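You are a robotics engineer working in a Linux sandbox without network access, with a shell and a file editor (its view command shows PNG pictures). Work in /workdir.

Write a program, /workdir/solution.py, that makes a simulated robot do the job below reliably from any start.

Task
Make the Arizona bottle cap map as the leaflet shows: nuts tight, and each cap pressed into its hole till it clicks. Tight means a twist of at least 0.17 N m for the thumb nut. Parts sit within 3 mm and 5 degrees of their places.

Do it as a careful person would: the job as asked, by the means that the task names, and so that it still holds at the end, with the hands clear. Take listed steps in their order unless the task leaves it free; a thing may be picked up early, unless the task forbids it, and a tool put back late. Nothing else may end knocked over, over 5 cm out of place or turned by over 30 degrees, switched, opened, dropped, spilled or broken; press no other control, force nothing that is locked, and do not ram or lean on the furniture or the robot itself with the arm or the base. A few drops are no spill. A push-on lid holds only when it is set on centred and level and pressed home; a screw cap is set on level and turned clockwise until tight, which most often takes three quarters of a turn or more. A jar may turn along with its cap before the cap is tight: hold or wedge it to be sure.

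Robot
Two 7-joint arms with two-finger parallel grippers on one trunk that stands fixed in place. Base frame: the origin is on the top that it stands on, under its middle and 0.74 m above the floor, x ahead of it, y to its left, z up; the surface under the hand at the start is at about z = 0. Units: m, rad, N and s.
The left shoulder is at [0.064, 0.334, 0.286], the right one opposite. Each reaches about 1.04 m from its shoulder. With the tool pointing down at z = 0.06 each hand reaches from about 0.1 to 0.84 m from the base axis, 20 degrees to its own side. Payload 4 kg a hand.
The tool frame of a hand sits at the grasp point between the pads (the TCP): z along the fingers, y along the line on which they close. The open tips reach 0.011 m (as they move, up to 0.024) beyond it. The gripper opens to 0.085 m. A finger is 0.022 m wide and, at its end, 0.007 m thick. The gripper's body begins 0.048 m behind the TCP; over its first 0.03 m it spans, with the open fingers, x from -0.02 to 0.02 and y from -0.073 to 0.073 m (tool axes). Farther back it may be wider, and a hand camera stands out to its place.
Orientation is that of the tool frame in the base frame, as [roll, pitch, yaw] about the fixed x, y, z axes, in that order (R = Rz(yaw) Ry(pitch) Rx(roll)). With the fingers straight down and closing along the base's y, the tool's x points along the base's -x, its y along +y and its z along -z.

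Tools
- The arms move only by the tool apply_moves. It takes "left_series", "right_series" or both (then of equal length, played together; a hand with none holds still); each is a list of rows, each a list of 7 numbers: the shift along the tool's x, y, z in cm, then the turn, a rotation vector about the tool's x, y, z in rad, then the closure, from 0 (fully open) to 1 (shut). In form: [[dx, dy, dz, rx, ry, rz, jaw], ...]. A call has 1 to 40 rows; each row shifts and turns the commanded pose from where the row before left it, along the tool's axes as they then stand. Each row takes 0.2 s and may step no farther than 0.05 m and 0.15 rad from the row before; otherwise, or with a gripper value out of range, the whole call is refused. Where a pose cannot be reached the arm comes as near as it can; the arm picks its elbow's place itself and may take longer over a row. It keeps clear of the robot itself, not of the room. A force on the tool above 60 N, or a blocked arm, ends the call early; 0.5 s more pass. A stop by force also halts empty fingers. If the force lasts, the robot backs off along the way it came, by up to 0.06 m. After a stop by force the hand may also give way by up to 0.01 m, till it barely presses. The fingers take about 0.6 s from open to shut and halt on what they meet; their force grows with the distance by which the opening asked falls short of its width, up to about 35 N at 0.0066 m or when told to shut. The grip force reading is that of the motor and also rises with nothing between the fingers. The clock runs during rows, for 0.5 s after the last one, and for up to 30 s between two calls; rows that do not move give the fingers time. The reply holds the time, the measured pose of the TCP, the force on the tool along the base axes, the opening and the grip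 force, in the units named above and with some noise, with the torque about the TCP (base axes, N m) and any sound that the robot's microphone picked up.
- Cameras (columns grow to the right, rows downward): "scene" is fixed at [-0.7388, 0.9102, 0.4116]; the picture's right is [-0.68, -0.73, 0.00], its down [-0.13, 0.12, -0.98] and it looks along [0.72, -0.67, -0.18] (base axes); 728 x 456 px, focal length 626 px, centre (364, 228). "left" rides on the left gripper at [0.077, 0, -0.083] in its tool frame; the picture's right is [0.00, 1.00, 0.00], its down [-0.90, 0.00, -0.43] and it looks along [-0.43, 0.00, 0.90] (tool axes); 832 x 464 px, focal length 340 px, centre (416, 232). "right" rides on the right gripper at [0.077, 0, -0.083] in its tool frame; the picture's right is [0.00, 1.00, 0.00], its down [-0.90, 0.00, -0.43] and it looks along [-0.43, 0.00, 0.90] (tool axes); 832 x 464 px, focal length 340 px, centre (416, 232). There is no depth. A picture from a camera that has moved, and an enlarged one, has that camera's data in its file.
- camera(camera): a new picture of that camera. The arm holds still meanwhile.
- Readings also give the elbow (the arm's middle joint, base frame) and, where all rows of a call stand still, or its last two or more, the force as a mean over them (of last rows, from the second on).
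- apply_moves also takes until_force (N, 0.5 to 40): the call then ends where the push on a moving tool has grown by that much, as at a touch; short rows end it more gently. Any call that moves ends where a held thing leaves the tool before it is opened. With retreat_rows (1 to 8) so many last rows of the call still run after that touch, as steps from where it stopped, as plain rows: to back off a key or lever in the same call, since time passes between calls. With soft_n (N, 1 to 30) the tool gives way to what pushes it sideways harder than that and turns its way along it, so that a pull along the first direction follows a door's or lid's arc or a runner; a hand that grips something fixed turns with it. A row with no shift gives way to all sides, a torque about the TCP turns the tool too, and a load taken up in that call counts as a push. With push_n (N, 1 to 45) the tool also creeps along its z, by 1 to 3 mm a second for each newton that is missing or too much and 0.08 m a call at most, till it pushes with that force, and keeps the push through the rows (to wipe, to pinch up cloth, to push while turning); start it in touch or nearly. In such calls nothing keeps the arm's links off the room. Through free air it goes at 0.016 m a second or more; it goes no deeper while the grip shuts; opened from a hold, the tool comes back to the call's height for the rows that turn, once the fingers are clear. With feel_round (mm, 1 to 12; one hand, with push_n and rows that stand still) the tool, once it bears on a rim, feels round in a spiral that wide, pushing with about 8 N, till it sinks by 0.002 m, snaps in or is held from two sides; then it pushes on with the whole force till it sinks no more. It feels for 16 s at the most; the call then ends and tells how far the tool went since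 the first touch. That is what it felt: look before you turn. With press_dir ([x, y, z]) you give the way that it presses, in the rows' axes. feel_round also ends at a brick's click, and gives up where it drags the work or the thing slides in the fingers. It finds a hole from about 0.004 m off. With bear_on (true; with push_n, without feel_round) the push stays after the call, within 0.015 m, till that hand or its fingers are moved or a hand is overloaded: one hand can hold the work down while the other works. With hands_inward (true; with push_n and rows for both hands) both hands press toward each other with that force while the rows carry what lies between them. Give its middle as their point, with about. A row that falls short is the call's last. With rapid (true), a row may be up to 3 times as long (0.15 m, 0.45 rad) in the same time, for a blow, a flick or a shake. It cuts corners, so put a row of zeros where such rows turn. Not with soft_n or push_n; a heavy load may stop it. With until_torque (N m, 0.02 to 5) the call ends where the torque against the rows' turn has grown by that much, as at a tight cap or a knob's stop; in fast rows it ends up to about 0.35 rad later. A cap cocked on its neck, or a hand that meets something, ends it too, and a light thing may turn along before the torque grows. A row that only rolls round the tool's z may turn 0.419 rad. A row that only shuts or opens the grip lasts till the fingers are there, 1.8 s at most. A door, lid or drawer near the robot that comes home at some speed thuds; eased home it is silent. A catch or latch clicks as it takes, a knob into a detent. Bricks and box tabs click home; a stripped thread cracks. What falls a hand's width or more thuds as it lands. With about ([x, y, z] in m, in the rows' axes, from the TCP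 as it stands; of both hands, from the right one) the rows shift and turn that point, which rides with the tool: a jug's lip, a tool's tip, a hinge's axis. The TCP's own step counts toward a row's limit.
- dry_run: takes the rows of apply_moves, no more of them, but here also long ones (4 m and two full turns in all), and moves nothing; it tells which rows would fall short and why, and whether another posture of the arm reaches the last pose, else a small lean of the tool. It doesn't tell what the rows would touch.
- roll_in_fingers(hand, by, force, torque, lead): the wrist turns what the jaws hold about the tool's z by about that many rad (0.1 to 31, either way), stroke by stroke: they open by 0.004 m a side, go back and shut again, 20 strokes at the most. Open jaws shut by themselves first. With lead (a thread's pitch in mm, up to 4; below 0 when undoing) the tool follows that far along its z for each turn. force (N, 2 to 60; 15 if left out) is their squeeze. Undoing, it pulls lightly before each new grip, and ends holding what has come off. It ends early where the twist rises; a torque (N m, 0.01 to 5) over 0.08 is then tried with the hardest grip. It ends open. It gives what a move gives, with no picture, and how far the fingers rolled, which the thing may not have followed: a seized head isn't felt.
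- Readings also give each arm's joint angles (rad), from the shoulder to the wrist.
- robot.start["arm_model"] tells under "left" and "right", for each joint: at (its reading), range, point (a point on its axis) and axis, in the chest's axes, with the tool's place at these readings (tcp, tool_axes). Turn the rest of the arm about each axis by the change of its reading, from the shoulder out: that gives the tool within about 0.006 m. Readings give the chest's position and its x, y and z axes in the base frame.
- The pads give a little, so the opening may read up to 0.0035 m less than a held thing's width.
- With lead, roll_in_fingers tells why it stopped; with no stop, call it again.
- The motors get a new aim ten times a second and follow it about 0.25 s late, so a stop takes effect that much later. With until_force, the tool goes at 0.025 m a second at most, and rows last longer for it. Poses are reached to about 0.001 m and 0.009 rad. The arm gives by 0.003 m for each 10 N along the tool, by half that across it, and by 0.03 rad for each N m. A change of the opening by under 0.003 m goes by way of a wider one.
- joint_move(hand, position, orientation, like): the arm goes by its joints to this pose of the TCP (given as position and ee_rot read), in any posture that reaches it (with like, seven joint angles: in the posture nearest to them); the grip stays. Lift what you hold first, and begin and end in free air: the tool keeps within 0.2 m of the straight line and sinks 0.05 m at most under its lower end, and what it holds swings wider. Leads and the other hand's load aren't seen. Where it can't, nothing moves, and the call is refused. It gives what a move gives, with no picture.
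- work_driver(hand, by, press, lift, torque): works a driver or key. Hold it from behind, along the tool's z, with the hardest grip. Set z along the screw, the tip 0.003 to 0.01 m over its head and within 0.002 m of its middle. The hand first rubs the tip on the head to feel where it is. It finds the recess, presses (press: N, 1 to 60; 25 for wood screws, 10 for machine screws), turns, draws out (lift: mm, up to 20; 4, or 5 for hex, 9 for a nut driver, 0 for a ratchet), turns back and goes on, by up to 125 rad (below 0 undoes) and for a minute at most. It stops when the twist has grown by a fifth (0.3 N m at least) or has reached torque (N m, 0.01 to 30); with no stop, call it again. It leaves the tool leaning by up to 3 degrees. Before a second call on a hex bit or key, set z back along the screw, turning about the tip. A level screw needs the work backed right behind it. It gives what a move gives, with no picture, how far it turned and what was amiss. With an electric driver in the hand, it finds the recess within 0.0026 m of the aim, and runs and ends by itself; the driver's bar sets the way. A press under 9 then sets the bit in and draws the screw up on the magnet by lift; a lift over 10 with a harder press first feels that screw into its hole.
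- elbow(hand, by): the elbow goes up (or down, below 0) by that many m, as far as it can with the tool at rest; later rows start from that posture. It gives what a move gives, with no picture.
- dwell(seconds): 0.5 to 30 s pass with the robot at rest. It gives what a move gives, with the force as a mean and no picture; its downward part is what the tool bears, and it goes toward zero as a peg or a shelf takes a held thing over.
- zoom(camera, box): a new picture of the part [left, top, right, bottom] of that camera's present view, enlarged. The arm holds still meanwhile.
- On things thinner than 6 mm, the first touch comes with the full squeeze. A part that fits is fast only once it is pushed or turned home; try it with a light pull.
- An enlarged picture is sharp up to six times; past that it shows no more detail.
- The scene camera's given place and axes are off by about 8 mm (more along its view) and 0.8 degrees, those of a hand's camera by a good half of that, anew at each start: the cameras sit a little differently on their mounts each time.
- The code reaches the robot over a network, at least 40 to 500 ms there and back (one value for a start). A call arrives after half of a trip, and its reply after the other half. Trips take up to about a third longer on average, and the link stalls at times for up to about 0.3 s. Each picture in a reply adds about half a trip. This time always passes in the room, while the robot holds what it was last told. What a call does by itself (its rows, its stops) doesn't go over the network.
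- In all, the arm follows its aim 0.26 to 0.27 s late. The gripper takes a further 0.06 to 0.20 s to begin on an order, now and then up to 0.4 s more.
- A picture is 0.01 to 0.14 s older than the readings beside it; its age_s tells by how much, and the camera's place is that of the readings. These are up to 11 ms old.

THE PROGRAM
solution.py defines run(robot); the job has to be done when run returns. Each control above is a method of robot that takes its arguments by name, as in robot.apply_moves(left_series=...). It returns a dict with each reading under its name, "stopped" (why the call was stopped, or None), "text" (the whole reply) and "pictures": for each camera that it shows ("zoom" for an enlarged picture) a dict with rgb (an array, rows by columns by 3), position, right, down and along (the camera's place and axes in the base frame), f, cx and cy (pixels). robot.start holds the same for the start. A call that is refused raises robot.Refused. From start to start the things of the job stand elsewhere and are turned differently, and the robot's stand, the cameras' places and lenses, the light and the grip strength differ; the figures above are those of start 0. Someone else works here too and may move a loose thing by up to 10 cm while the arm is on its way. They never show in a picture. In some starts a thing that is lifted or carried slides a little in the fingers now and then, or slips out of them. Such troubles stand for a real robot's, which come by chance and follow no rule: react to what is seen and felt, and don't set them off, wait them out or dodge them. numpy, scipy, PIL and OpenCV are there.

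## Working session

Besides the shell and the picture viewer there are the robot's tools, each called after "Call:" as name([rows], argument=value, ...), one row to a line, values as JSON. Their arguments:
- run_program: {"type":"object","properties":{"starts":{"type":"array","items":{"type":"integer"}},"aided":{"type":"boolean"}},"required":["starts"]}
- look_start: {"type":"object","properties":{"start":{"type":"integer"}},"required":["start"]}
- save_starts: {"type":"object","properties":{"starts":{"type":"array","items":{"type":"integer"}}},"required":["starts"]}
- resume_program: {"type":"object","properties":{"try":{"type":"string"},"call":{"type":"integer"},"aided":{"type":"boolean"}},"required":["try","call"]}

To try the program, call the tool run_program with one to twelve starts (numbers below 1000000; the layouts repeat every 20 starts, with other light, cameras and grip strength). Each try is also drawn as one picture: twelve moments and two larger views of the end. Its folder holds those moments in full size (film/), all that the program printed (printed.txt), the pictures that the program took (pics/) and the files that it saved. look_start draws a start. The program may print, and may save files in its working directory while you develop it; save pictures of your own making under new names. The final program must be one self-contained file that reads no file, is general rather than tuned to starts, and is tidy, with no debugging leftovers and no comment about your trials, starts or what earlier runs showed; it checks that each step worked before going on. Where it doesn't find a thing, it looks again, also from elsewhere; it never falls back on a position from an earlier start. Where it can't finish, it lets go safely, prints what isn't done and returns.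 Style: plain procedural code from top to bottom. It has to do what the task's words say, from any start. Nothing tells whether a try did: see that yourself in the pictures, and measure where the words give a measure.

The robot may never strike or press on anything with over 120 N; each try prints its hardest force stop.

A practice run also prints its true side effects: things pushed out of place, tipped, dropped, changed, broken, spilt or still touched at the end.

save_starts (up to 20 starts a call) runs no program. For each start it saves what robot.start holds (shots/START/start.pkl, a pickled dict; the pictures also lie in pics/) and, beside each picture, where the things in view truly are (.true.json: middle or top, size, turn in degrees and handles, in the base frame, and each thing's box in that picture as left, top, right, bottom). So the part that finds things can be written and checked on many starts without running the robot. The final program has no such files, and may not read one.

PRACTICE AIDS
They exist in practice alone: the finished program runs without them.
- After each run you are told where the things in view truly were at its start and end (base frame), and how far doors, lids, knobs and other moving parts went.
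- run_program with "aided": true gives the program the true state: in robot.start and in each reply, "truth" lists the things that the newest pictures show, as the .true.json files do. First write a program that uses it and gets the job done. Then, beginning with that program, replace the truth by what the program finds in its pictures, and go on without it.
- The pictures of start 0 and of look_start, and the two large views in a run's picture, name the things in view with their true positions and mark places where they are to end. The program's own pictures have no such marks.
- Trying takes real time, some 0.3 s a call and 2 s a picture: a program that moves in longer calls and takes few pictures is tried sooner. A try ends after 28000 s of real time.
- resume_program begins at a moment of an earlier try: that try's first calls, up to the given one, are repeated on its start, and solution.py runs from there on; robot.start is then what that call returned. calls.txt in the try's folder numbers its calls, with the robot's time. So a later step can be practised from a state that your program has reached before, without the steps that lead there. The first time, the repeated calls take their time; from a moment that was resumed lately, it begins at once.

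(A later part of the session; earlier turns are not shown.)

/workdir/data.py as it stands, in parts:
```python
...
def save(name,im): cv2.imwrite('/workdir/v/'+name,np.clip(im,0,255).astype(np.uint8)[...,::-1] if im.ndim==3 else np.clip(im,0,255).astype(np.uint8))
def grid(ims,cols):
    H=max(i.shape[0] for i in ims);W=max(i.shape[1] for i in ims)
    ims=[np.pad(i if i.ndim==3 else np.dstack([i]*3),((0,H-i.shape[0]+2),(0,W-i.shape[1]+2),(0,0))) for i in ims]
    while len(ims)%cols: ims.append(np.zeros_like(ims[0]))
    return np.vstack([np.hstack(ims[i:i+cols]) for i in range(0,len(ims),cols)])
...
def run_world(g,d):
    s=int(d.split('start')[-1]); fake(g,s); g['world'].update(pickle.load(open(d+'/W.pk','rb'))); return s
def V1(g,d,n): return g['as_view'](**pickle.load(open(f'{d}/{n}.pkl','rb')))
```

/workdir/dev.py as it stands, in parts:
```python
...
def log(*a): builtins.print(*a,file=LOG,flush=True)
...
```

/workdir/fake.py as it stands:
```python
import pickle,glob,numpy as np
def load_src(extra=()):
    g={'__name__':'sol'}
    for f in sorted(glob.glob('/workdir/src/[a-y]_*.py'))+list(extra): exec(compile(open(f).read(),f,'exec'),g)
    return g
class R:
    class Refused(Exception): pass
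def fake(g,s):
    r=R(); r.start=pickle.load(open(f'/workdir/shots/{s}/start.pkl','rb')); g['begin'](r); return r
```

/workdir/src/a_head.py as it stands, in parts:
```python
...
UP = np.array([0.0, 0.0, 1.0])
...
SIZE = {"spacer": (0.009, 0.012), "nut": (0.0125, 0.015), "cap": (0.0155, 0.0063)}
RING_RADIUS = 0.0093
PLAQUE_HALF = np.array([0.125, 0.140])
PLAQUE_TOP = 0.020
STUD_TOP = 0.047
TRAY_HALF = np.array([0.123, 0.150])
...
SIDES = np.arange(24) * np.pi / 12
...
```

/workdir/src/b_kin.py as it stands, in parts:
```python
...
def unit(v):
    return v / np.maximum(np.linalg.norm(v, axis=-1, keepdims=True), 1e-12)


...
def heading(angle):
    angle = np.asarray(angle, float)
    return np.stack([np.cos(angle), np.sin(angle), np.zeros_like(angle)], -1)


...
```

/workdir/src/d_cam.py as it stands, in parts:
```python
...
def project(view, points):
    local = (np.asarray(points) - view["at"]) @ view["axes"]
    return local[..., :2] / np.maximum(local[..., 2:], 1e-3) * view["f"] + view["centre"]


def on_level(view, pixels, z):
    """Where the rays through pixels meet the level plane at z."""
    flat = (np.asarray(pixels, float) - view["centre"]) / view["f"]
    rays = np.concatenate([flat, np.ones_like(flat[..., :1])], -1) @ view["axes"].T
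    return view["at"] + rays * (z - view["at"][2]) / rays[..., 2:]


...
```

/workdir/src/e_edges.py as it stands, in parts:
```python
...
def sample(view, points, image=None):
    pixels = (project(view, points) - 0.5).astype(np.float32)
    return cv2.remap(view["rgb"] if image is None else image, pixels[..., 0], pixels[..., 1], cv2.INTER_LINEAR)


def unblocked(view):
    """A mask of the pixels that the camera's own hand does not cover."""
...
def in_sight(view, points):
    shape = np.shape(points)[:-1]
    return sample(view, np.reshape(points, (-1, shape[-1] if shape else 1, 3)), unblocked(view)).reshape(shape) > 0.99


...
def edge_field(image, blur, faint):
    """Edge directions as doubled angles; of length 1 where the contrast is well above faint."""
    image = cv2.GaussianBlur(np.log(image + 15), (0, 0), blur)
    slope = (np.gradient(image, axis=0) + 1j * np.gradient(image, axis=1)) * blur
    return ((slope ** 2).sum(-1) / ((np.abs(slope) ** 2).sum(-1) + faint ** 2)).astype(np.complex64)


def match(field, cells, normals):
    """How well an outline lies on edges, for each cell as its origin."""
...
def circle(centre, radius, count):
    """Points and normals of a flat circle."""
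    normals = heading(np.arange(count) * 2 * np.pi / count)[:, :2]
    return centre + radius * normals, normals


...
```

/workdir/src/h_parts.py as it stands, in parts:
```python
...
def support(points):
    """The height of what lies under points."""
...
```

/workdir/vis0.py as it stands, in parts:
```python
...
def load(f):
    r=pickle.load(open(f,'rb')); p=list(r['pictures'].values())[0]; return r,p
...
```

View /workdir/v/a.png

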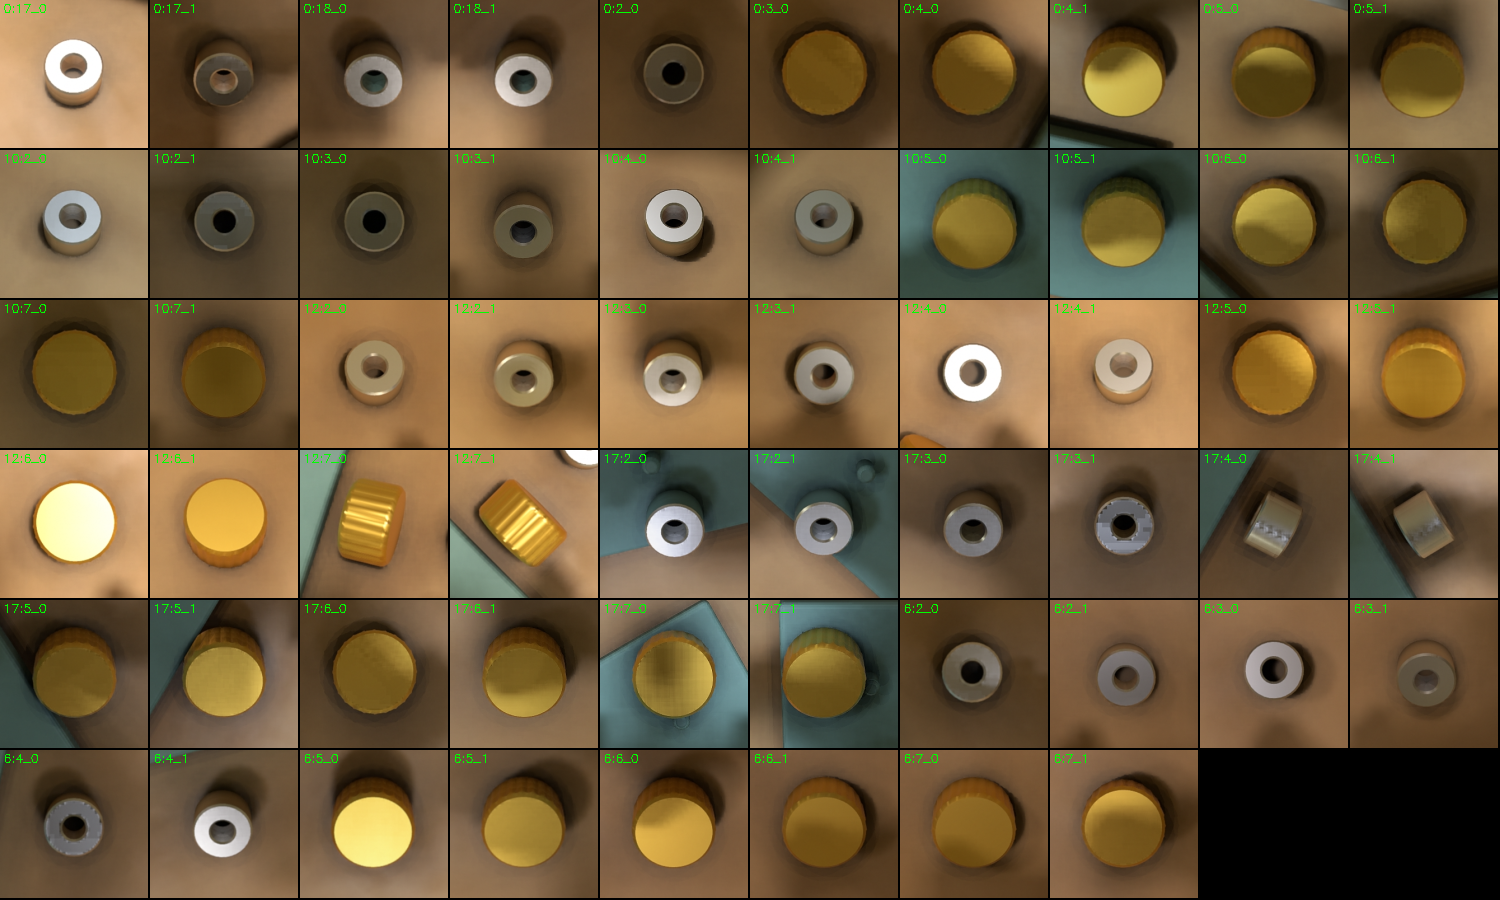

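```bash
cd /workdir && cat > src/ea_fit.py <<'E'
# ---------------------------------------------------------------- fitting outlines

def blurred(view, sigma):
    """The picture in log colours, blurred by about sigma pixels."""
    level = int(np.clip(round(2 * np.log2(sigma)), -1, 6))
    if level not in view:
        view[level] = cv2.GaussianBlur(np.log(view["rgb"] + 15), (0, 0), 2 ** (level / 2))
    return view[level]


def edges_near(view, points, tangents, reach):
    """For outline points: their normals across the line of sight, the way to the edge nearby, and its clearness."""
    rays = points - view["at"]
    pixel = np.median(rays @ view["axes"][:, 2]) / view["f"]
    step = max(reach / 6, 0.6 * pixel)
    normals = unit(np.cross(tangents, rays))
    beside = unit(np.cross(rays, normals))
    ticks = np.arange(-8, 9)
    line = points[:, None] + step * ticks[:, None] * normals[:, None]
    image = blurred(view, 0.8 * step / pixel)
    left, middle, right = (sample(view, line + side * step * beside[:, None], image) for side in (-1, 0, 1))
    across = np.linalg.norm(np.gradient(left + middle + right, axis=1), axis=-1) / 3
    clear = across ** 2 / (across ** 2 + 2 * ((right - left) ** 2).sum(-1) + 0.012 ** 2)
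    crest = (across[:, 1:-1] > across[:, :-2]) & (across[:, 1:-1] >= across[:, 2:])
    merit = crest * (clear * across ** 0.3 * np.exp(-(ticks / 6) ** 2))[:, 1:-1]
    rows, best = np.arange(len(points)), merit.argmax(1) + 1
    before, here, after = (across[rows, best + i] for i in (-1, 0, 1))
    ways = step * (ticks[best] + np.clip((after - before) / (4 * here - 2 * after - 2 * before + 1e-9), -0.5, 0.5))
    return normals, ways, clear[rows, best] * crest.any(1), step


def fit_outline(views, outline, centre, turn, slack, reaches):
    """Move a thing till its outline lies on edges. slack is how freely it shifts and turns; gives the pose and a score."""
    moved, score = np.zeros(6), 0.0
    for reach in np.repeat(reaches, 2):
        slopes, ways, clears, steps = [], [], [], []
        for view in views:
            points, tangents = outline((view["at"] - centre) @ turn)
            points, tangents = centre + points @ turn.T, tangents @ turn.T
            seen = in_sight(view, points)
            if seen.sum() > 8:
                normals, way, clear, step = edges_near(view, points[seen], tangents[seen], reach)
                slopes.append(np.hstack([normals, np.cross(points[seen] - centre, normals)]) * slack / step)
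                ways.append(way / step)
                clears.append(clear)
        if not ways:
            return centre, turn, 0.0
        slopes, ways, clears = np.vstack(slopes), np.concatenate(ways), np.concatenate(clears)
        change = np.zeros(6)
        for spread in (5, 3, 2, 1.5):
            weights = clears / (1 + ((ways - slopes @ change) / spread) ** 2) ** 2 / 8
            change = np.linalg.solve((slopes.T * weights) @ slopes + np.eye(6), (slopes.T * weights) @ ways - moved)
        moved += change
        centre, turn = centre + (change * slack)[:3], Rotation.from_rotvec((change * slack)[3:]).as_matrix() @ turn
        score = (clears * np.exp(-((ways - slopes @ change) / 2) ** 2)).sum() / (len(ways) + 6)
    return centre, turn, score


def round_outline(eye, rims, rings=(), count=48):
    """Points and tangents of what an eye sees of a solid between two rims (radius, z), with rings on its ends."""
    out = heading(np.arange(count) * 2 * np.pi / count)
    (low_radius, low), (high_radius, high) = rims
    flank = out * (high - low) + UP * (low_radius - high_radius)
    points, tangents = [], []
    for radius, z in (*rims, *rings):
        circle_points = radius * out + z * UP
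        seen = np.full(count, (eye[2] - z) * np.sign(z - (low + high) / 2) > 0.15 * np.linalg.norm(eye))
        if (radius, z) in rims:
            seen |= ((eye - circle_points) * flank).sum(1) > 0
        points.append(circle_points[seen])
        tangents.append(np.cross(UP, out)[seen])
    cosine = (low_radius + (eye[2] - low) * (high_radius - low_radius) / (high - low)) / max(np.hypot(*eye[:2]), 1e-9)
    if abs(cosine) < 0.9:
        length = count * (high - low) / (2 * np.pi * low_radius) * np.hypot(*eye[:2]) / np.linalg.norm(eye)
        along = np.linspace(0, 1, int(length) + 2)[1:-1, None]
        for out in heading(np.arctan2(eye[1], eye[0]) + np.array([-1, 1]) * np.arccos(cosine)):
            foot, rise = low_radius * out + low * UP, (high_radius - low_radius) * out + (high - low) * UP
            points.append(foot + along * rise)
            tangents.append(rise + 0 * along)
    return np.vstack(points), np.vstack(tangents)


def part_outline(kind):
    return lambda eye: round_outline(eye, *SHAPES[kind])


def with_axis(axis):
    """A turn that takes z to an axis."""
    return Rotation.align_vectors([axis], [UP])[0].as_matrix()


E
python3 - <<'E'
p='/workdir/src/a_head.py';s=open(p).read()
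s=s.replace('RING_RADIUS = 0.0093','''RING_RADIUS = 0.0093
SHAPES = {"spacer": (((0.009, -0.006), (0.009, 0.006)), ((0.0038, -0.006), (0.0038, 0.006))),
          "nut": (((0.0125, -0.0075), (0.0125, 0.0075)), ((0.0035, -0.0075),)),
          "cap": (((0.0155, -0.003), (0.013, 0.003)), ())}''')
open(p,'w').write(s)
E
cat >> data.py <<'E'
def draw(g,v,outline,c,R,im=None,col=(0,255,0)):
    im=np.ascontiguousarray(v['rgb'].clip(0,255).astype(np.uint8)) if im is None else im
    P,_=outline((v['at']-c)@R)
    for u in g['project'](v,c+P@R.T)-0.5: cv2.circle(im,tuple(int(x) for x in np.round(np.clip(u,-9999,9999)*16)),16,col,-1,cv2.LINE_AA,4)
    return im
E
cat > t13.py <<'E'
from data import *
import time
g=load_src();globals().update(g);ims=[];rng=np.random.default_rng(0)
for d in sorted(glob.glob('runs/024*')):
  if not glob.glob(d+'/W.pk'): continue
  run_world(g,d);T=pickle.load(open(d+'/T.pk','rb'))
  for i,t in enumerate(T):
    V=[V1(g,d,f.split('/')[-1][:-4]) for f in sorted(glob.glob(f'{d}/part{i}_*.pkl'))]
    if not V or t['tilt']: continue
    kind=t['name'].split()[-1];c=np.array(t['centre']);c[2]-=0.0005*(kind=='nut');o=[]
    for W,sl in [([v],[.01,.01,1e-5,1e-4,1e-4,1e-4]) for v in V]+[(V,[.01,.01,.01,.3,.3,.3])]:
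        c2,R,sc=fit_outline(W,part_outline(kind),c+[*rng.uniform(-.002,.002,2),0],np.eye(3),np.array(sl),[.003,.0015,.0008])
        o.append('%s %s %.0fdeg %.2f |'%(W[0]['hand'][0],((c2-c)*1000).round(1),np.degrees(np.arccos(R[2,2])),sc))
    ims.append(draw(g,V[0],part_outline(kind),c2,R)[130:334,314:518])
    print(d[14:],kind[:3],*o)
save('a.png',grid(ims,7))
E
time python3 t13.py
```

```text
Traceback (most recent call last):
  File "/workdir/t13.py", line 12, in <module>
    c2,R,sc=fit_outline(W,part_outline(kind),c+[*rng.uniform(-.002,.002,2),0],np.eye(3),np.array(sl),[.003,.0015,.0008])
            ^^^^^^^^^^^
NameError: name 'fit_outline' is not defined

real	0m0.389s
user	0m0.480s
sys	0m0.062s
```

View /workdir/v/a.png

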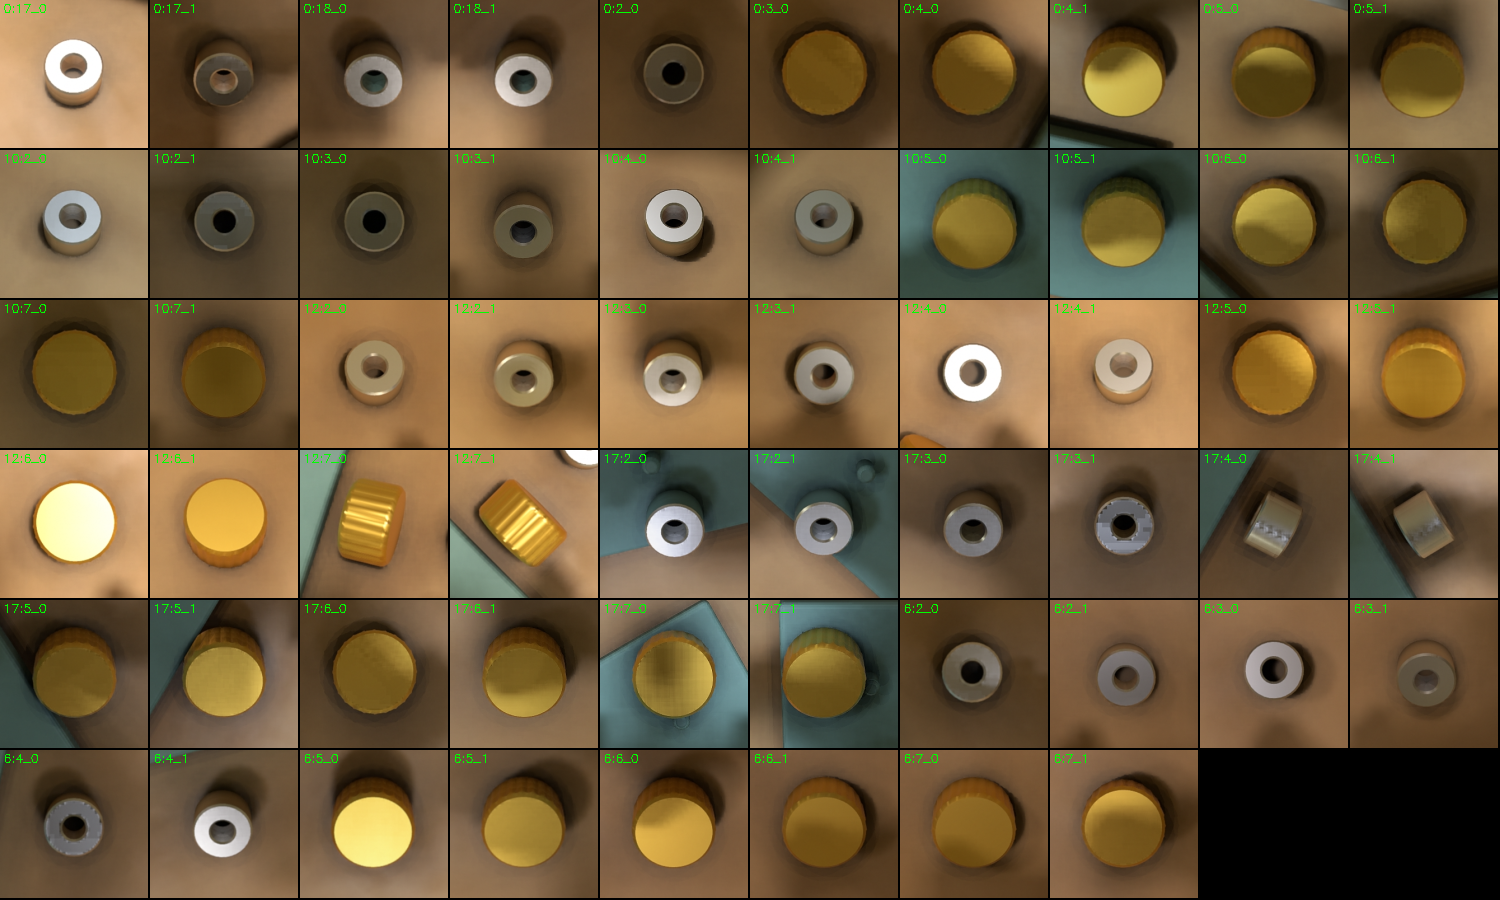

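```bash
cd /workdir && mv src/ea_fit.py src/e_fit.py && time python3 t13.py
```

```text
0 spa l [ 0.3 -0.4  0. ] 0deg 0.47 | l [ 0.3 -0.2  0.3] 3deg 0.47 |
0 nut l [ 0.3 -0.6  0. ] 0deg 0.77 | l [ 0.4 -0.5  0. ] 1deg 0.76 |
0 nut l [ 0.4 -0.4  0. ] 0deg 0.64 | r [ 1.  -0.7 -0. ] 0deg 0.40 | l [ 0.6 -0.9 -1.3] 7deg 0.45 |
0 nut r [ 0.1 -0.8  0. ] 0deg 0.37 | r [ 0.1 -1.3 -0. ] 0deg 0.48 | r [ 0.3 -0.3 -1.6] 7deg 0.51 |
0 spa l [-0.5  0.1 -0. ] 0deg 0.40 | l [ 0.4 -0.3 -0. ] 0deg 0.44 | l [ 0.4 -0.6  0.2] 4deg 0.45 |
0 spa l [ 0.2 -0.  -0. ] 0deg 0.53 | l [ 0.3 -0.1 -0. ] 0deg 0.45 | l [ 0.4 -0.1 -0.3] 2deg 0.53 |
10 spa l [-0.7 -0.4  0. ] 0deg 0.37 | l [ 0.1 -0.3 -0. ] 0deg 0.49 | l [-0.1 -0.3  1.1] 2deg 0.47 |
10 spa l [ 0.1 -0.5 -0. ] 0deg 0.51 | r [-0.1  0.2 -0. ] 0deg 0.59 | l [ 0.2 -0.  -1.1] 2deg 0.55 |
10 spa r [ 0.   1.3 -0. ] 0deg 0.43 | l [ 0.6  0.6 -0. ] 0deg 0.45 | r [0.  0.4 2. ] 0deg 0.42 |
10 nut l [ 0.2  0.5 -0. ] 0deg 0.59 | l [ 0.3  0.4 -0. ] 0deg 0.51 | l [ 0.2  0.1 -0.7] 1deg 0.56 |
10 nut l [ 0.   0.5 -0. ] 0deg 0.53 | l [ 0.2 -0.1 -0. ] 0deg 0.62 | l [-0.5 -0.4 -4.8] 4deg 0.47 |
10 nut l [-0.  -0.2  0. ] 0deg 0.63 | r [-0.3  0.6 -0. ] 0deg 0.47 | l [ 0.5 -0.2 -1.8] 3deg 0.50 |
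12 spa l [-0.3 -0.2 -0. ] 0deg 0.48 | r [ 0.3  0.5 -0. ] 0deg 0.48 | l [-0.3 -0.2 -1. ] 3deg 0.50 |
12 spa r [0.3 0.9 0. ] 0deg 0.35 | r [ 0.1  0.5 -0. ] 0deg 0.49 | r [ 0.3  0.7 -1.1] 2deg 0.56 |
12 spa l [ 0.3 -0.6 -0. ] 0deg 0.48 | l [ 0.1 -0.4 -0. ] 0deg 0.42 | l [ 0.1 -0.8 -0.7] 2deg 0.50 |
12 nut l [-0.3 -0.3  0. ] 0deg 0.63 | r [-0.1  0.5 -0. ] 0deg 0.47 | l [ 0.8 -0.1 -1.7] 4deg 0.43 |
12 nut l [-1.2  0.7 -0. ] 0deg 0.33 | l [-0.2 -0.3 -0. ] 0deg 0.46 | l [ 0.3 -1.5 -9. ] 14deg 0.49 |
17 spa l [-0.7 -0.3  0. ] 0deg 0.38 | l [ 0.1 -0.3 -0. ] 0deg 0.46 | l [-0.1 -0.3  1.1] 2deg 0.49 |
17 spa l [ 0.1 -0.5 -0. ] 0deg 0.54 | l [-0.  -0.6 -0. ] 0deg 0.49 | l [-0.3 -0.5 -0.8] 2deg 0.59 |
17 nut l [-0.5 -1.1 -0. ] 0deg 0.48 | l [ 0.5 -1.3 -0. ] 0deg 0.44 | l [ 0.1  0.1 -2.3] 2deg 0.49 |
17 nut l [ 0.  -0.6 -0. ] 0deg 0.66 | r [-0.3 -0.6 -0. ] 0deg 0.51 | l [ 0.4 -0.7  0.3] 4deg 0.59 |
17 nut r [-0.5 -0.5 -0. ] 0deg 0.47 | r [-0.3 -1.2  0. ] 0deg 0.31 | r [-0.2 -1.2 -1.3] 4deg 0.41 |
6 spa l [ 0.5 -0.3  0. ] 0deg 0.46 | r [ 0.7  0.3 -0. ] 0deg 0.49 | l [ 0.3 -0.2 -3. ] 5deg 0.52 |
6 spa r [ 0.8  1.1 -0. ] 0deg 0.50 | r [ 0.6  0.9 -0. ] 0deg 0.45 | r [1.1 0.5 0.4] 5deg 0.51 |
6 spa l [-0.   0.3 -0. ] 0deg 0.45 | l [-0.6  0.4  0. ] 0deg 0.41 | l [-0.2  1.6  0.1] 12deg 0.45 |
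6 nut l [-0.5  0.7  0. ] 0deg 0.28 | l [-0.4 -0.   0. ] 0deg 0.28 | l [-0.6  0.4 -2.6] 6deg 0.47 |
6 nut r [-0.2  0.5  0. ] 0deg 0.31 | r [-0.1 -0.1  0. ] 0deg 0.34 | r [-0.1 -0.4 -2. ] 7deg 0.41 |
6 nut r [0.3 0.1 0. ] 0deg 0.33 | r [ 0.1  0.6 -0. ] 0deg 0.51 | r [-0.2 -0.2 -2.7] 5deg 0.41 |
real	0m1.763s
user	0m1.714s
sys	0m0.174s
```

```bash
cd /workdir && cat > t14.py <<'E'
from data import *
g=load_src();globals().update(g);ims=[]
for s,n in((0,'5_0'),(6,'5_0'),(12,'6_1'),(10,'7_0'),(0,'17_0'),(0,'18_1'),(10,'3_1'),(10,'3_0')):
    d=f'runs/024_start{s}';run_world(g,d);t=pickle.load(open(d+'/T.pk','rb'))[int(n.split('_')[0])];v=V1(g,d,'part'+n)
    kind=t['name'].split()[-1];c=np.array(t['centre']);c[2]-=0.0005*(kind=='nut')
    c2,R,sc=fit_outline([v],part_outline(kind),c,np.eye(3),np.array([.01,.01,1e-5,1e-4,1e-4,1e-4]),[.003,.0015,.0008])
    u=project(v,c2).astype(int);v2=dict(v,rgb=cv2.resize(v['rgb'][u[1]-95:u[1]+95,u[0]-95:u[0]+95],None,fx=2,fy=2,interpolation=cv2.INTER_CUBIC)*1.2,f=v['f']*2,centre=(v['centre']-u+95)*2)
    ims.append(draw(g,v2,part_outline(kind),c2,R))
save('a.png',grid(ims,4))
E
python3 t14.py
```

```text
(no output)
```

View /workdir/v/a.png

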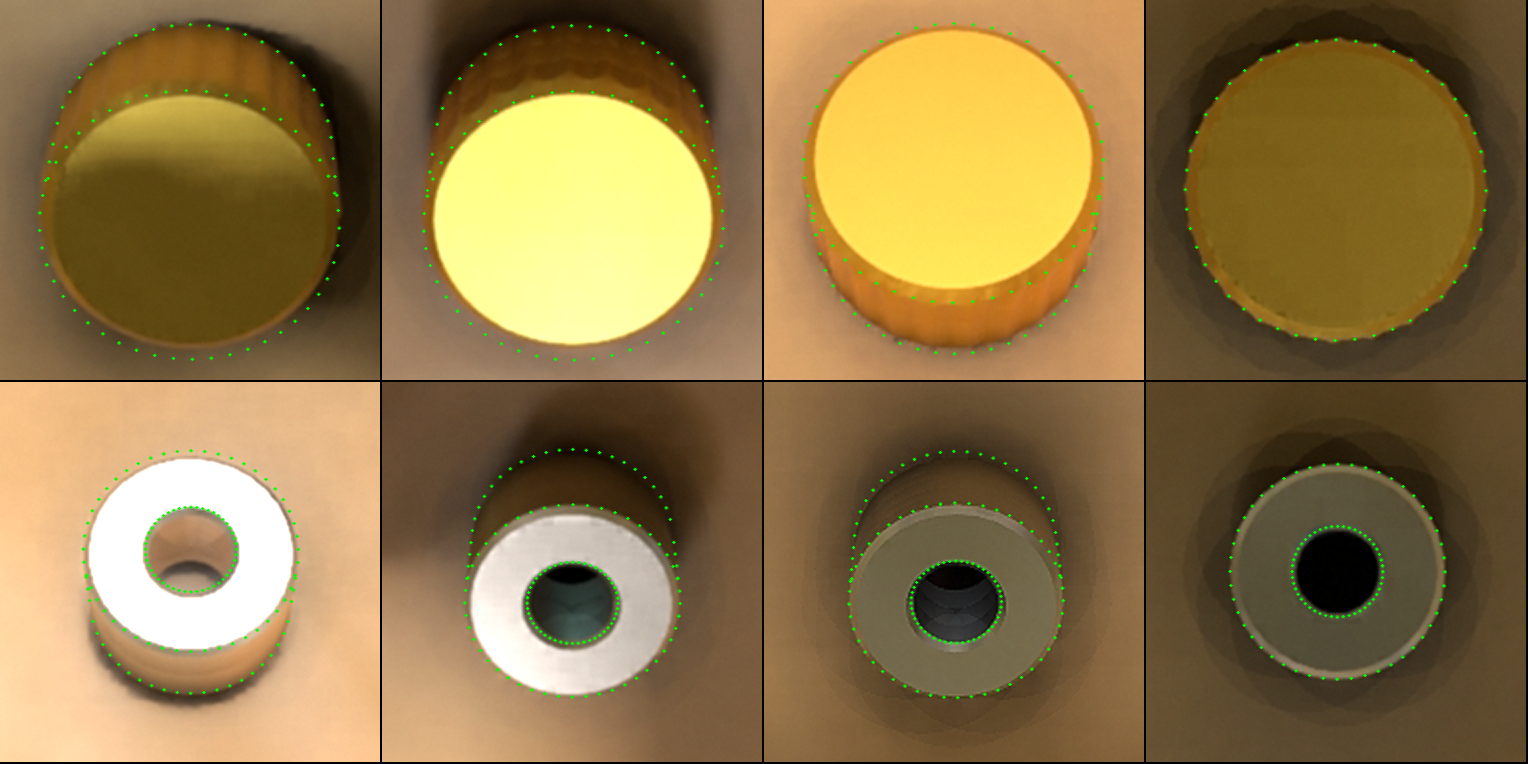

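```bash
cd /workdir && python3 - <<'E'
p='src/e_fit.py';s=open(p).read()
a=s.index('def round_outline');b=s.index('def with_axis')
s=s[:a]+'''def round_outline(eye, profile, count=48):
    """Points and tangents of what an eye sees of a round thing with a profile of (radius, z) in mm."""
    radius, z = np.array([(0, profile[0][1]), *profile, (0, profile[-1][1])]).T / 1000
    out = heading(np.arange(count) * 2 * np.pi / count)
    circles = radius[:, None, None] * out + z[:, None, None] * UP
    normals = np.diff(z)[:, None, None] * out - np.diff(radius)[:, None, None] * UP
    facing = ((eye - circles[1:]) * normals).sum(-1) > 0
    on_end = np.isin(z[1:-1], z[[0, -1]])[:, None] & (abs(eye[2]) > 0.2 * np.linalg.norm(eye))
    drawn = (facing[1:] != facing[:-1]) | (facing[1:] & on_end)
    points, tangents = [circles[1:-1][drawn]], [np.cross(UP, circles[1:-1][drawn])]
    i = np.diff(z).argmax()
    widening, length, aside = radius[i + 1] - radius[i], z[i + 1] - z[i], max(np.hypot(*eye[:2]), 1e-9)
    cosine = (radius[i] + (eye[2] - z[i]) * widening / length) / aside
    if abs(cosine) < 0.9:
        along = np.linspace(0, 1, int(count * length / (6 * radius[i]) * aside / np.linalg.norm(eye)) + 2)[1:-1, None]
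        for out in heading(np.arctan2(eye[1], eye[0]) + np.array([-1, 1]) * np.arccos(cosine)):
            rise = widening * out + length * UP
            points.append(radius[i] * out + z[i] * UP + along * rise)
            tangents.append(np.tile(rise, (len(along), 1)))
    return np.vstack(points), np.vstack(tangents)


def part_outline(kind):
    return lambda eye: round_outline(eye, PROFILES[kind])


'''+s[b:]
open(p,'w').write(s)
p='src/a_head.py';s=open(p).read()
a=s.index('SHAPES');b=s.index('PLAQUE_HALF')
s=s[:a]+'''PROFILES = {"spacer": ((3.8, -6), (8.5, -6), (9, -5.5), (9, 5.5), (8.5, 6), (3.8, 6)),
            "nut": ((3.5, -7.5), (11.5, -7.5), (12.4, -6.5), (12.4, 6.5), (11.5, 7.5)),
            "cap": ((13, -3.1), (15.5, -3.1), (13.3, 2.3), (12.5, 3.1), (9.3, 3.1))}
'''+s[b:]
open(p,'w').write(s)
E
python3 t13.py; python3 - <<'E'
from data import *
ims=[pickle.load(open(f'runs/{n}.pkl','rb'))['picture']['rgb'][:,166:666] for n in('019_start5/side','019_start5/side2','019_start5/g0','020_start5/g2','021_start5/ca1','021_start5/car1')]
save('a.png',grid(ims,3))
E
```

```text
0 spa l [ 0.4 -0.4 -0. ] 0deg 0.44 | l [0.2 0.4 0.8] 11deg 0.41 |
0 nut l [ 0.3 -0.6  0. ] nandeg 0.50 | l [ 0.1 -1.   2.2] 5deg 0.56 |
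0 nut l [ 0.3 -0.5  0. ] 0deg 0.51 | r [ 0.2 -0.8  0. ] 0deg 0.75 | l [ 0.4 -0.7  0.4] 0deg 0.63 |
0 nut r [ 0.3 -0.3  0. ] 0deg 0.65 | r [ 0.2 -0.8 -0. ] 0deg 0.66 | r [ 0.2 -0.5 -0.5] 0deg 0.66 |
0 spa l [-0.2 -0.1 -0. ] 0deg 0.57 | l [ 0.3  0.1 -0. ] 0deg 0.48 | l [ 0.5 -0.7  0.9] 4deg 0.52 |
0 spa l [ 0.1  0.4 -0. ] 0deg 0.53 | l [ 0.  0. -0.] 0deg 0.57 | l [0.2 0.1 0.5] 1deg 0.54 |
10 spa l [-0.4 -0.3 -0. ] 0deg 0.54 | l [ 0.1 -0.4 -0. ] 0deg 0.43 | l [-0.1 -0.2  0.8] 2deg 0.45 |
10 spa l [ 0.2 -0.5 -0. ] 0deg 0.48 | r [-0.1  0.   0. ] 0deg 0.46 | l [ 0.5 -0.5 -0.8] 5deg 0.51 |
10 spa r [-0.   1.2 -0. ] 0deg 0.57 | l [ 0.4  0.4 -0. ] 0deg 0.54 | r [-0.   0.4  1.5] 1deg 0.52 |
10 nut l [0. 0. 0.] 0deg 0.62 | l [-0.3  0.2  0. ] 0deg 0.76 | l [0.1 0.3 0.8] 0deg 0.72 |
10 nut l [-0.1  0.3  0. ] 0deg 0.70 | l [ 0.2 -0.1  0. ] 0deg 0.58 | l [-0.   0.3  0.1] 1deg 0.50 |
10 nut l [-0.  -0.2  0. ] 0deg 0.57 | r [0.  0.3 0. ] 0deg 0.71 | l [ 0.1  0.2 -0.2] 2deg 0.52 |
12 spa l [-0.2 -0.5 -0. ] 0deg 0.53 | r [-0.   0.3 -0. ] 0deg 0.58 | l [-0.3 -0.4 -0.3] 3deg 0.51 |
12 spa r [ 0.1  0.8 -0. ] 0deg 0.47 | r [ 0.3  0.6 -0. ] 0deg 0.55 | r [0.3 0.7 0. ] 1deg 0.50 |
12 spa l [ 0.2 -0.3 -0. ] 0deg 0.52 | l [ 0.1 -0.5 -0. ] 0deg 0.52 | l [ 0.1 -0.6 -0.4] 2deg 0.56 |
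12 nut l [-0.3 -0.3  0. ] 0deg 0.59 | r [0.4 0.2 0. ] 0deg 0.67 | l [-0.1  0.2  1.2] 2deg 0.44 |
12 nut l [-0.4  0.1  0. ] 0deg 0.65 | l [-0.1 -0.6  0. ] 0deg 0.78 | l [-0.3  0.1  1.9] 1deg 0.82 |
17 spa l [-0.4 -0.3 -0. ] 0deg 0.59 | l [-0.2 -0.6 -0. ] 0deg 0.53 | l [-0.1 -0.4  0.4] 0deg 0.55 |
17 spa l [-0.3 -0.5 -0. ] 0deg 0.52 | l [-0.4 -0.4 -0. ] 0deg 0.50 | l [-0.2 -0.6  0. ] 4deg 0.54 |
17 nut l [-0.2 -0.6  0. ] 0deg 0.60 | l [-0.1 -0.4  0. ] 0deg 0.70 | l [-0.1 -0.4 -0.3] 1deg 0.64 |
17 nut l [ 0.  -0.6  0. ] 0deg 0.59 | r [-0.8 -0.7  0. ] 0deg 0.69 | l [ 0.1 -0.5  1.6] 1deg 0.64 |
17 nut r [-0.3 -0.6  0. ] 0deg 0.74 | r [-0.4 -0.9  0. ] 0deg 0.61 | r [-0.5 -0.5  0.9] 0deg 0.72 |
6 spa l [ 0.5 -0.4  0. ] 0deg 0.37 | r [ 0.7  0.3 -0. ] 0deg 0.55 | l [ 0.5 -0.1 -1.8] 1deg 0.46 |
6 spa r [ 0.8  1.1 -0. ] 0deg 0.53 | r [ 0.7  0.8 -0. ] 0deg 0.60 | r [ 0.9  0.8 -0.6] 2deg 0.53 |
6 spa l [-0.2  0.6 -0. ] 0deg 0.48 | l [-0.4  0.4 -0. ] 0deg 0.63 | l [-0.2  0.4  0.3] 0deg 0.53 |
6 nut l [0.1 0.1 0. ] 0deg 0.71 | l [0.  0.2 0. ] 0deg 0.76 | l [0.1 0.2 0.1] 0deg 0.75 |
6 nut r [0.2 0.5 0. ] 0deg 0.74 | r [-0.   0.3  0. ] 0deg 0.69 | r [0.3 0.5 0.2] 1deg 0.66 |
6 nut r [0.1 0.5 0. ] 0deg 0.64 | r [-0.1  0.5  0. ] 0deg 0.73 | r [0.1 0.6 0.5] 0deg 0.69 |/workdir/t13.py:13: RuntimeWarning: invalid value encountered in arccos
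  o.append('%s %s %.0fdeg %.2f |'%(W[0]['hand'][0],((c2-c)*1000).round(1),np.degrees(np.arccos(R[2,2])),sc))
```

View /workdir/v/a.png

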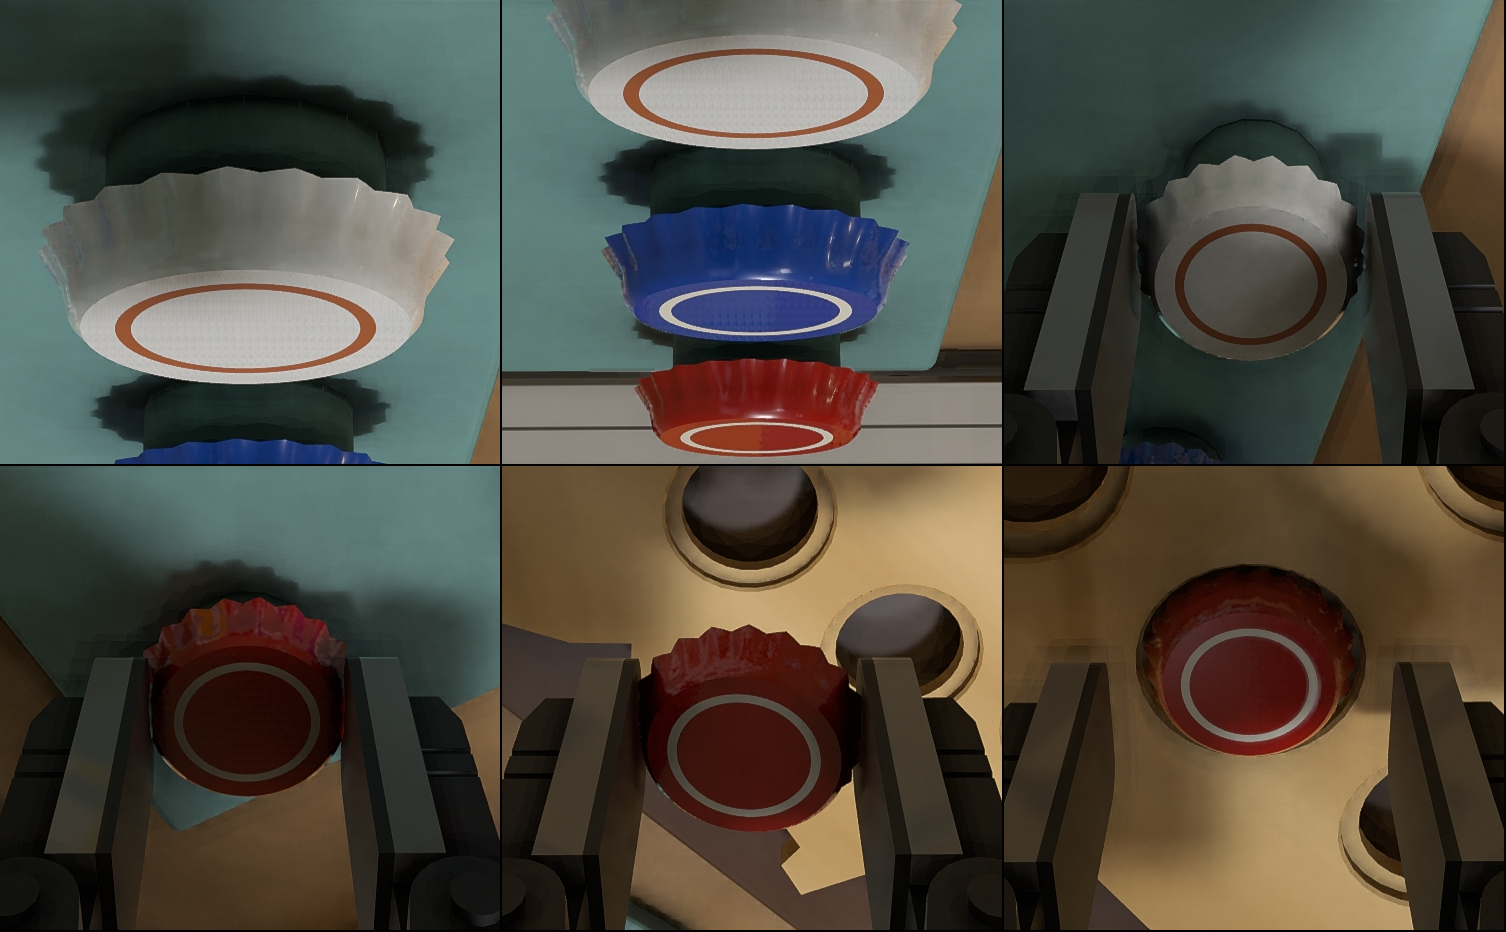

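```bash
cd /workdir && sed -i 's/(13.3, 2.3), (12.5, 3.1), (9.3, 3.1))/(13.4, 2.3), (12.6, 3.1), (9.9, 3.1), (8.75, 3.1))/' src/a_head.py && cat >> src/h_parts.py <<'E'
def half_height(kind, axis):
    """How far a part reaches below its centre."""
    radius, z = np.array(PROFILES[kind]).T / 1000
    return (radius * np.hypot(*axis[:2]) - z * axis[2]).max()


def resting_axes(kind):
    """The ways in which a part can lie: upright, upside down, propped on an edge or on its side."""
    tilts = {"spacer": ((0.55, 6), (1.57, 16)), "nut": ((0.55, 6), (1.57, 16), (2.6, 6)), "cap": ((0.4, 6), (2.75, 6))}
    leaning = [np.cos(tilt) * UP + np.sin(tilt) * out for tilt, count in tilts[kind]
               for out in heading(np.arange(count) * 2 * np.pi / count)]
    return [UP, *([-UP] * (kind != "spacer")), *leaning]


def best_place(view, field, scale, kind, axis, near, spread):
    """Where, within spread of a point, the outline of a part best lies on the edges of a picture."""
    turn = with_axis(axis)
    points, tangents = part_outline(kind)((view["at"] - near) @ turn)
    points, origin = near + points @ turn.T, project(view, near)
    along = unit(project(view, points + 0.0005 * unit(tangents) @ turn.T) - project(view, points))
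    score = match(field, (project(view, points) - origin)[:, ::-1] * scale, along * [1, -1])
    pixels = (np.dstack(np.mgrid[:score.shape[0], :score.shape[1]][::-1]) + 0.5) / scale
    score[np.linalg.norm(on_level(view, pixels, near[2]) - near, axis=-1) > spread] = -1
    return pixels.reshape(-1, 2)[score.argmax()], score.max()


def fit_part(views, kind, centre, axis):
    """Fit a part that rests on something, and rate the fit."""
    level = abs(axis[2]) > 0.99
    slack = np.array([0.01, 0.01, *([1e-5, 1e-4, 1e-4, 1e-4] if level else [0.0003, 0.1, 0.1, 0.1])])
    centre, turn, score = fit_outline(views, part_outline(kind), centre, with_axis(axis), slack, (0.003, 0.0015, 0.0008))
    return {"kind": kind, "centre": centre, "axis": axis if level else turn[:, 2], "score": score - (0 if level else 0.08)}


def find_part(view, kind, near, spread):
    """The best fit of a kind of part within spread of a point in a picture."""
    scale = min(1, (near - view["at"]) @ view["axes"][:, 2] / view["f"] / 0.0006)
    image, free = (cv2.resize(v, None, fx=scale, fy=scale, interpolation=cv2.INTER_AREA) for v in (view["rgb"], unblocked(view)))
    field = edge_field(image, 1.0, 0.03) * cv2.erode(free, np.ones((3, 3)))
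    guesses = [(axis, *best_place(view, field, scale, kind, axis, near, spread)) for axis in resting_axes(kind)]
    guesses = guesses[:1] + sorted(guesses[1:], key=lambda guess: -guess[2])[:4]
    fits = []
    for axis, pixel, _ in guesses:
        around = on_level(view, pixel, near[2]) + 0.008 * np.vstack([heading(SIDES), 0 * UP])
        for floor in np.unique(support(around)):
            fits.append(fit_part([view], kind, on_level(view, pixel, floor + half_height(kind, axis)), axis))
    return max(fits, key=lambda fit: fit["score"])


E
cat > t15.py <<'E'
from data import *
import time
g=load_src();globals().update(g);rng=np.random.default_rng(0)
for d in sorted(glob.glob('runs/024*')):
  if not glob.glob(d+'/W.pk'): continue
  run_world(g,d);T=pickle.load(open(d+'/T.pk','rb'))
  for i,t in enumerate(T):
    V=[V1(g,d,f.split('/')[-1][:-4]) for f in sorted(glob.glob(f'{d}/part{i}_*.pkl'))]
    if not V: continue
    kind=t['name'].split()[-1];c=np.array(t['centre']);o=[];t0=time.time()
    for v in V:
        p=find_part(v,kind,c+[*rng.uniform(-.012,.012,2),0],0.025)
        q=find_part(v,'nut' if kind=='spacer' else 'spacer',c,0.025);e=find_part(v,kind,c+0.04*v['axes'][:,0],0.015)
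        o.append('%s %3.0f %.2f (%.2f %.2f)|'%(((p['centre']-c)*1000).round(1),np.degrees(np.arccos(min(1,p['axis'][2]))),p['score'],q['score'],e['score']))
    print(d[14:],kind[:3],t['tilt'],*o,'%.1fs'%(time.time()-t0))
E
python3 t15.py
```

```text
0 spa 0 [ 0.4 -0.4 -0. ]   0 0.44 (0.31 0.14)| 0.7s
0 nut 0 [ 0.3 -0.6 -0.5]   0 0.50 (0.18 0.17)| 0.7s
0 nut 0 [ 0.3 -0.5 -0.5]   0 0.51 (0.20 0.36)| [ 0.2 -0.8 -0.5]   0 0.75 (0.18 0.13)| 1.4s
0 nut 0 [ 0.3 -0.3 -0.5]   0 0.65 (0.20 0.17)| [ 0.2 -0.8 -0.5]   0 0.66 (0.17 0.33)| 1.3s
0 spa 0 [-0.2 -0.1 -0. ]   0 0.57 (0.20 0.14)| [ 0.3  0.1 -0. ]   0 0.49 (0.29 0.18)| 1.2s
0 spa 0 [ 0.1  0.4 -0. ]   0 0.53 (0.27 0.08)| [ 0.  0. -0.]   0 0.57 (0.20 0.06)| 1.2s
10 spa 0 [-0.4 -0.3 -0. ]   0 0.54 (0.20 0.04)| [ 0.1 -0.4 -0. ]   0 0.43 (0.36 0.09)| 1.2s
10 spa 0 [ 0.2 -0.5 -0. ]   0 0.47 (0.39 0.11)| [-0.1  0.   0. ]   0 0.46 (0.37 0.08)| 1.2s
10 spa 0 [-0.   1.2 -0. ]   0 0.57 (0.24 0.07)| [ 0.4  0.4 -0. ]   0 0.55 (0.21 0.05)| 1.2s
10 nut 0 [ 0.   0.  -0.5]   0 0.62 (0.14 0.12)| [-0.3  0.2 -0.5]   0 0.75 (0.16 0.18)| 1.2s
10 nut 0 [-0.1  0.3 -0.5]   0 0.70 (0.20 0.13)| [ 0.2 -0.1 -0.5]   0 0.58 (0.16 0.14)| 1.2s
10 nut 0 [-0.  -0.2 -0.5]   0 0.56 (0.17 0.14)| [ 0.   0.3 -0.5]   0 0.71 (0.22 0.10)| 1.3s
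12 spa 0 [-0.2 -0.5 -0. ]   0 0.53 (0.38 0.05)| [-0.   0.3 -0. ]   0 0.58 (0.30 0.08)| 1.2s
12 spa 0 [ 0.2  0.8 -0. ]   0 0.47 (0.25 0.08)| [ 0.3  0.6 -0. ]   0 0.55 (0.34 0.14)| 1.2s
12 spa 0 [ 0.2 -0.3 -0. ]   0 0.51 (0.26 0.04)| [ 0.1 -0.5 -0. ]   0 0.52 (0.27 0.09)| 1.2s
12 nut 0 [-0.3 -0.3 -0.5]   0 0.60 (0.18 0.17)| [ 0.4  0.2 -0.5]   0 0.68 (0.19 0.09)| 1.3s
12 nut 0 [-0.4  0.1 -0.5]   0 0.67 (0.11 0.05)| [-0.1 -0.6 -0.5]   0 0.78 (0.15 0.08)| 1.3s
12 nut 85 [ 0.1 -0.2  0.4]  95 0.55 (0.33 0.22)| [0.3 0.1 0.4]  88 0.40 (0.37 0.06)| 1.4s
17 spa 0 [-0.4 -0.3 -0. ]   0 0.60 (0.21 0.11)| [-0.2 -0.5 -0. ]   0 0.53 (0.24 0.10)| 1.3s
17 spa 0 [-0.3 -0.5 -0. ]   0 0.52 (0.35 0.07)| [-0.4 -0.4 -0. ]   0 0.51 (0.41 0.11)| 1.2s
17 spa 90 [ 0.2 -0.3  1. ]  91 0.56 (0.38 0.08)| [-0.2 -0.3  1. ]  89 0.66 (0.23 0.10)| 1.3s
17 nut 0 [-0.2 -0.6 -0.5]   0 0.60 (0.21 0.08)| [-0.1 -0.4 -0.5]   0 0.70 (0.20 0.11)| 1.4s
17 nut 0 [ 0.  -0.6 -0.5]   0 0.60 (0.18 0.15)| [-0.8 -0.7 -0.5]   0 0.69 (0.20 0.10)| 1.3s
17 nut 0 [-0.3 -0.6 -0.5]   0 0.73 (0.31 0.22)| [-0.4 -0.9 -0.5]   0 0.61 (0.19 0.13)| 1.3s
6 spa 0 [1.3 0.8 3.6]  18 0.37 (0.32 0.12)| [ 0.7  0.3 -0. ]   0 0.55 (0.40 0.12)| 1.3s
6 spa 0 [ 0.8  1.1 -0. ]   0 0.52 (0.29 0.07)| [ 0.7  0.8 -0. ]   0 0.60 (0.29 0.09)| 1.3s
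6 spa 0 [-0.2  0.6 -0. ]   0 0.48 (0.37 0.10)| [-0.4  0.4 -0. ]   0 0.63 (0.23 0.07)| 1.2s
6 nut 0 [ 0.1  0.1 -0.5]   0 0.71 (0.15 0.08)| [ 0.   0.2 -0.5]   0 0.76 (0.16 0.09)| 1.3s
6 nut 0 [ 0.2  0.5 -0.5]   0 0.74 (0.16 0.11)| [-0.   0.3 -0.5]   0 0.69 (0.18 0.10)| 1.4s
6 nut 0 [ 0.1  0.5 -0.5]   0 0.63 (0.16 0.14)| [-0.1  0.5 -0.5]   0 0.73 (0.20 0.11)| 1.3s
```

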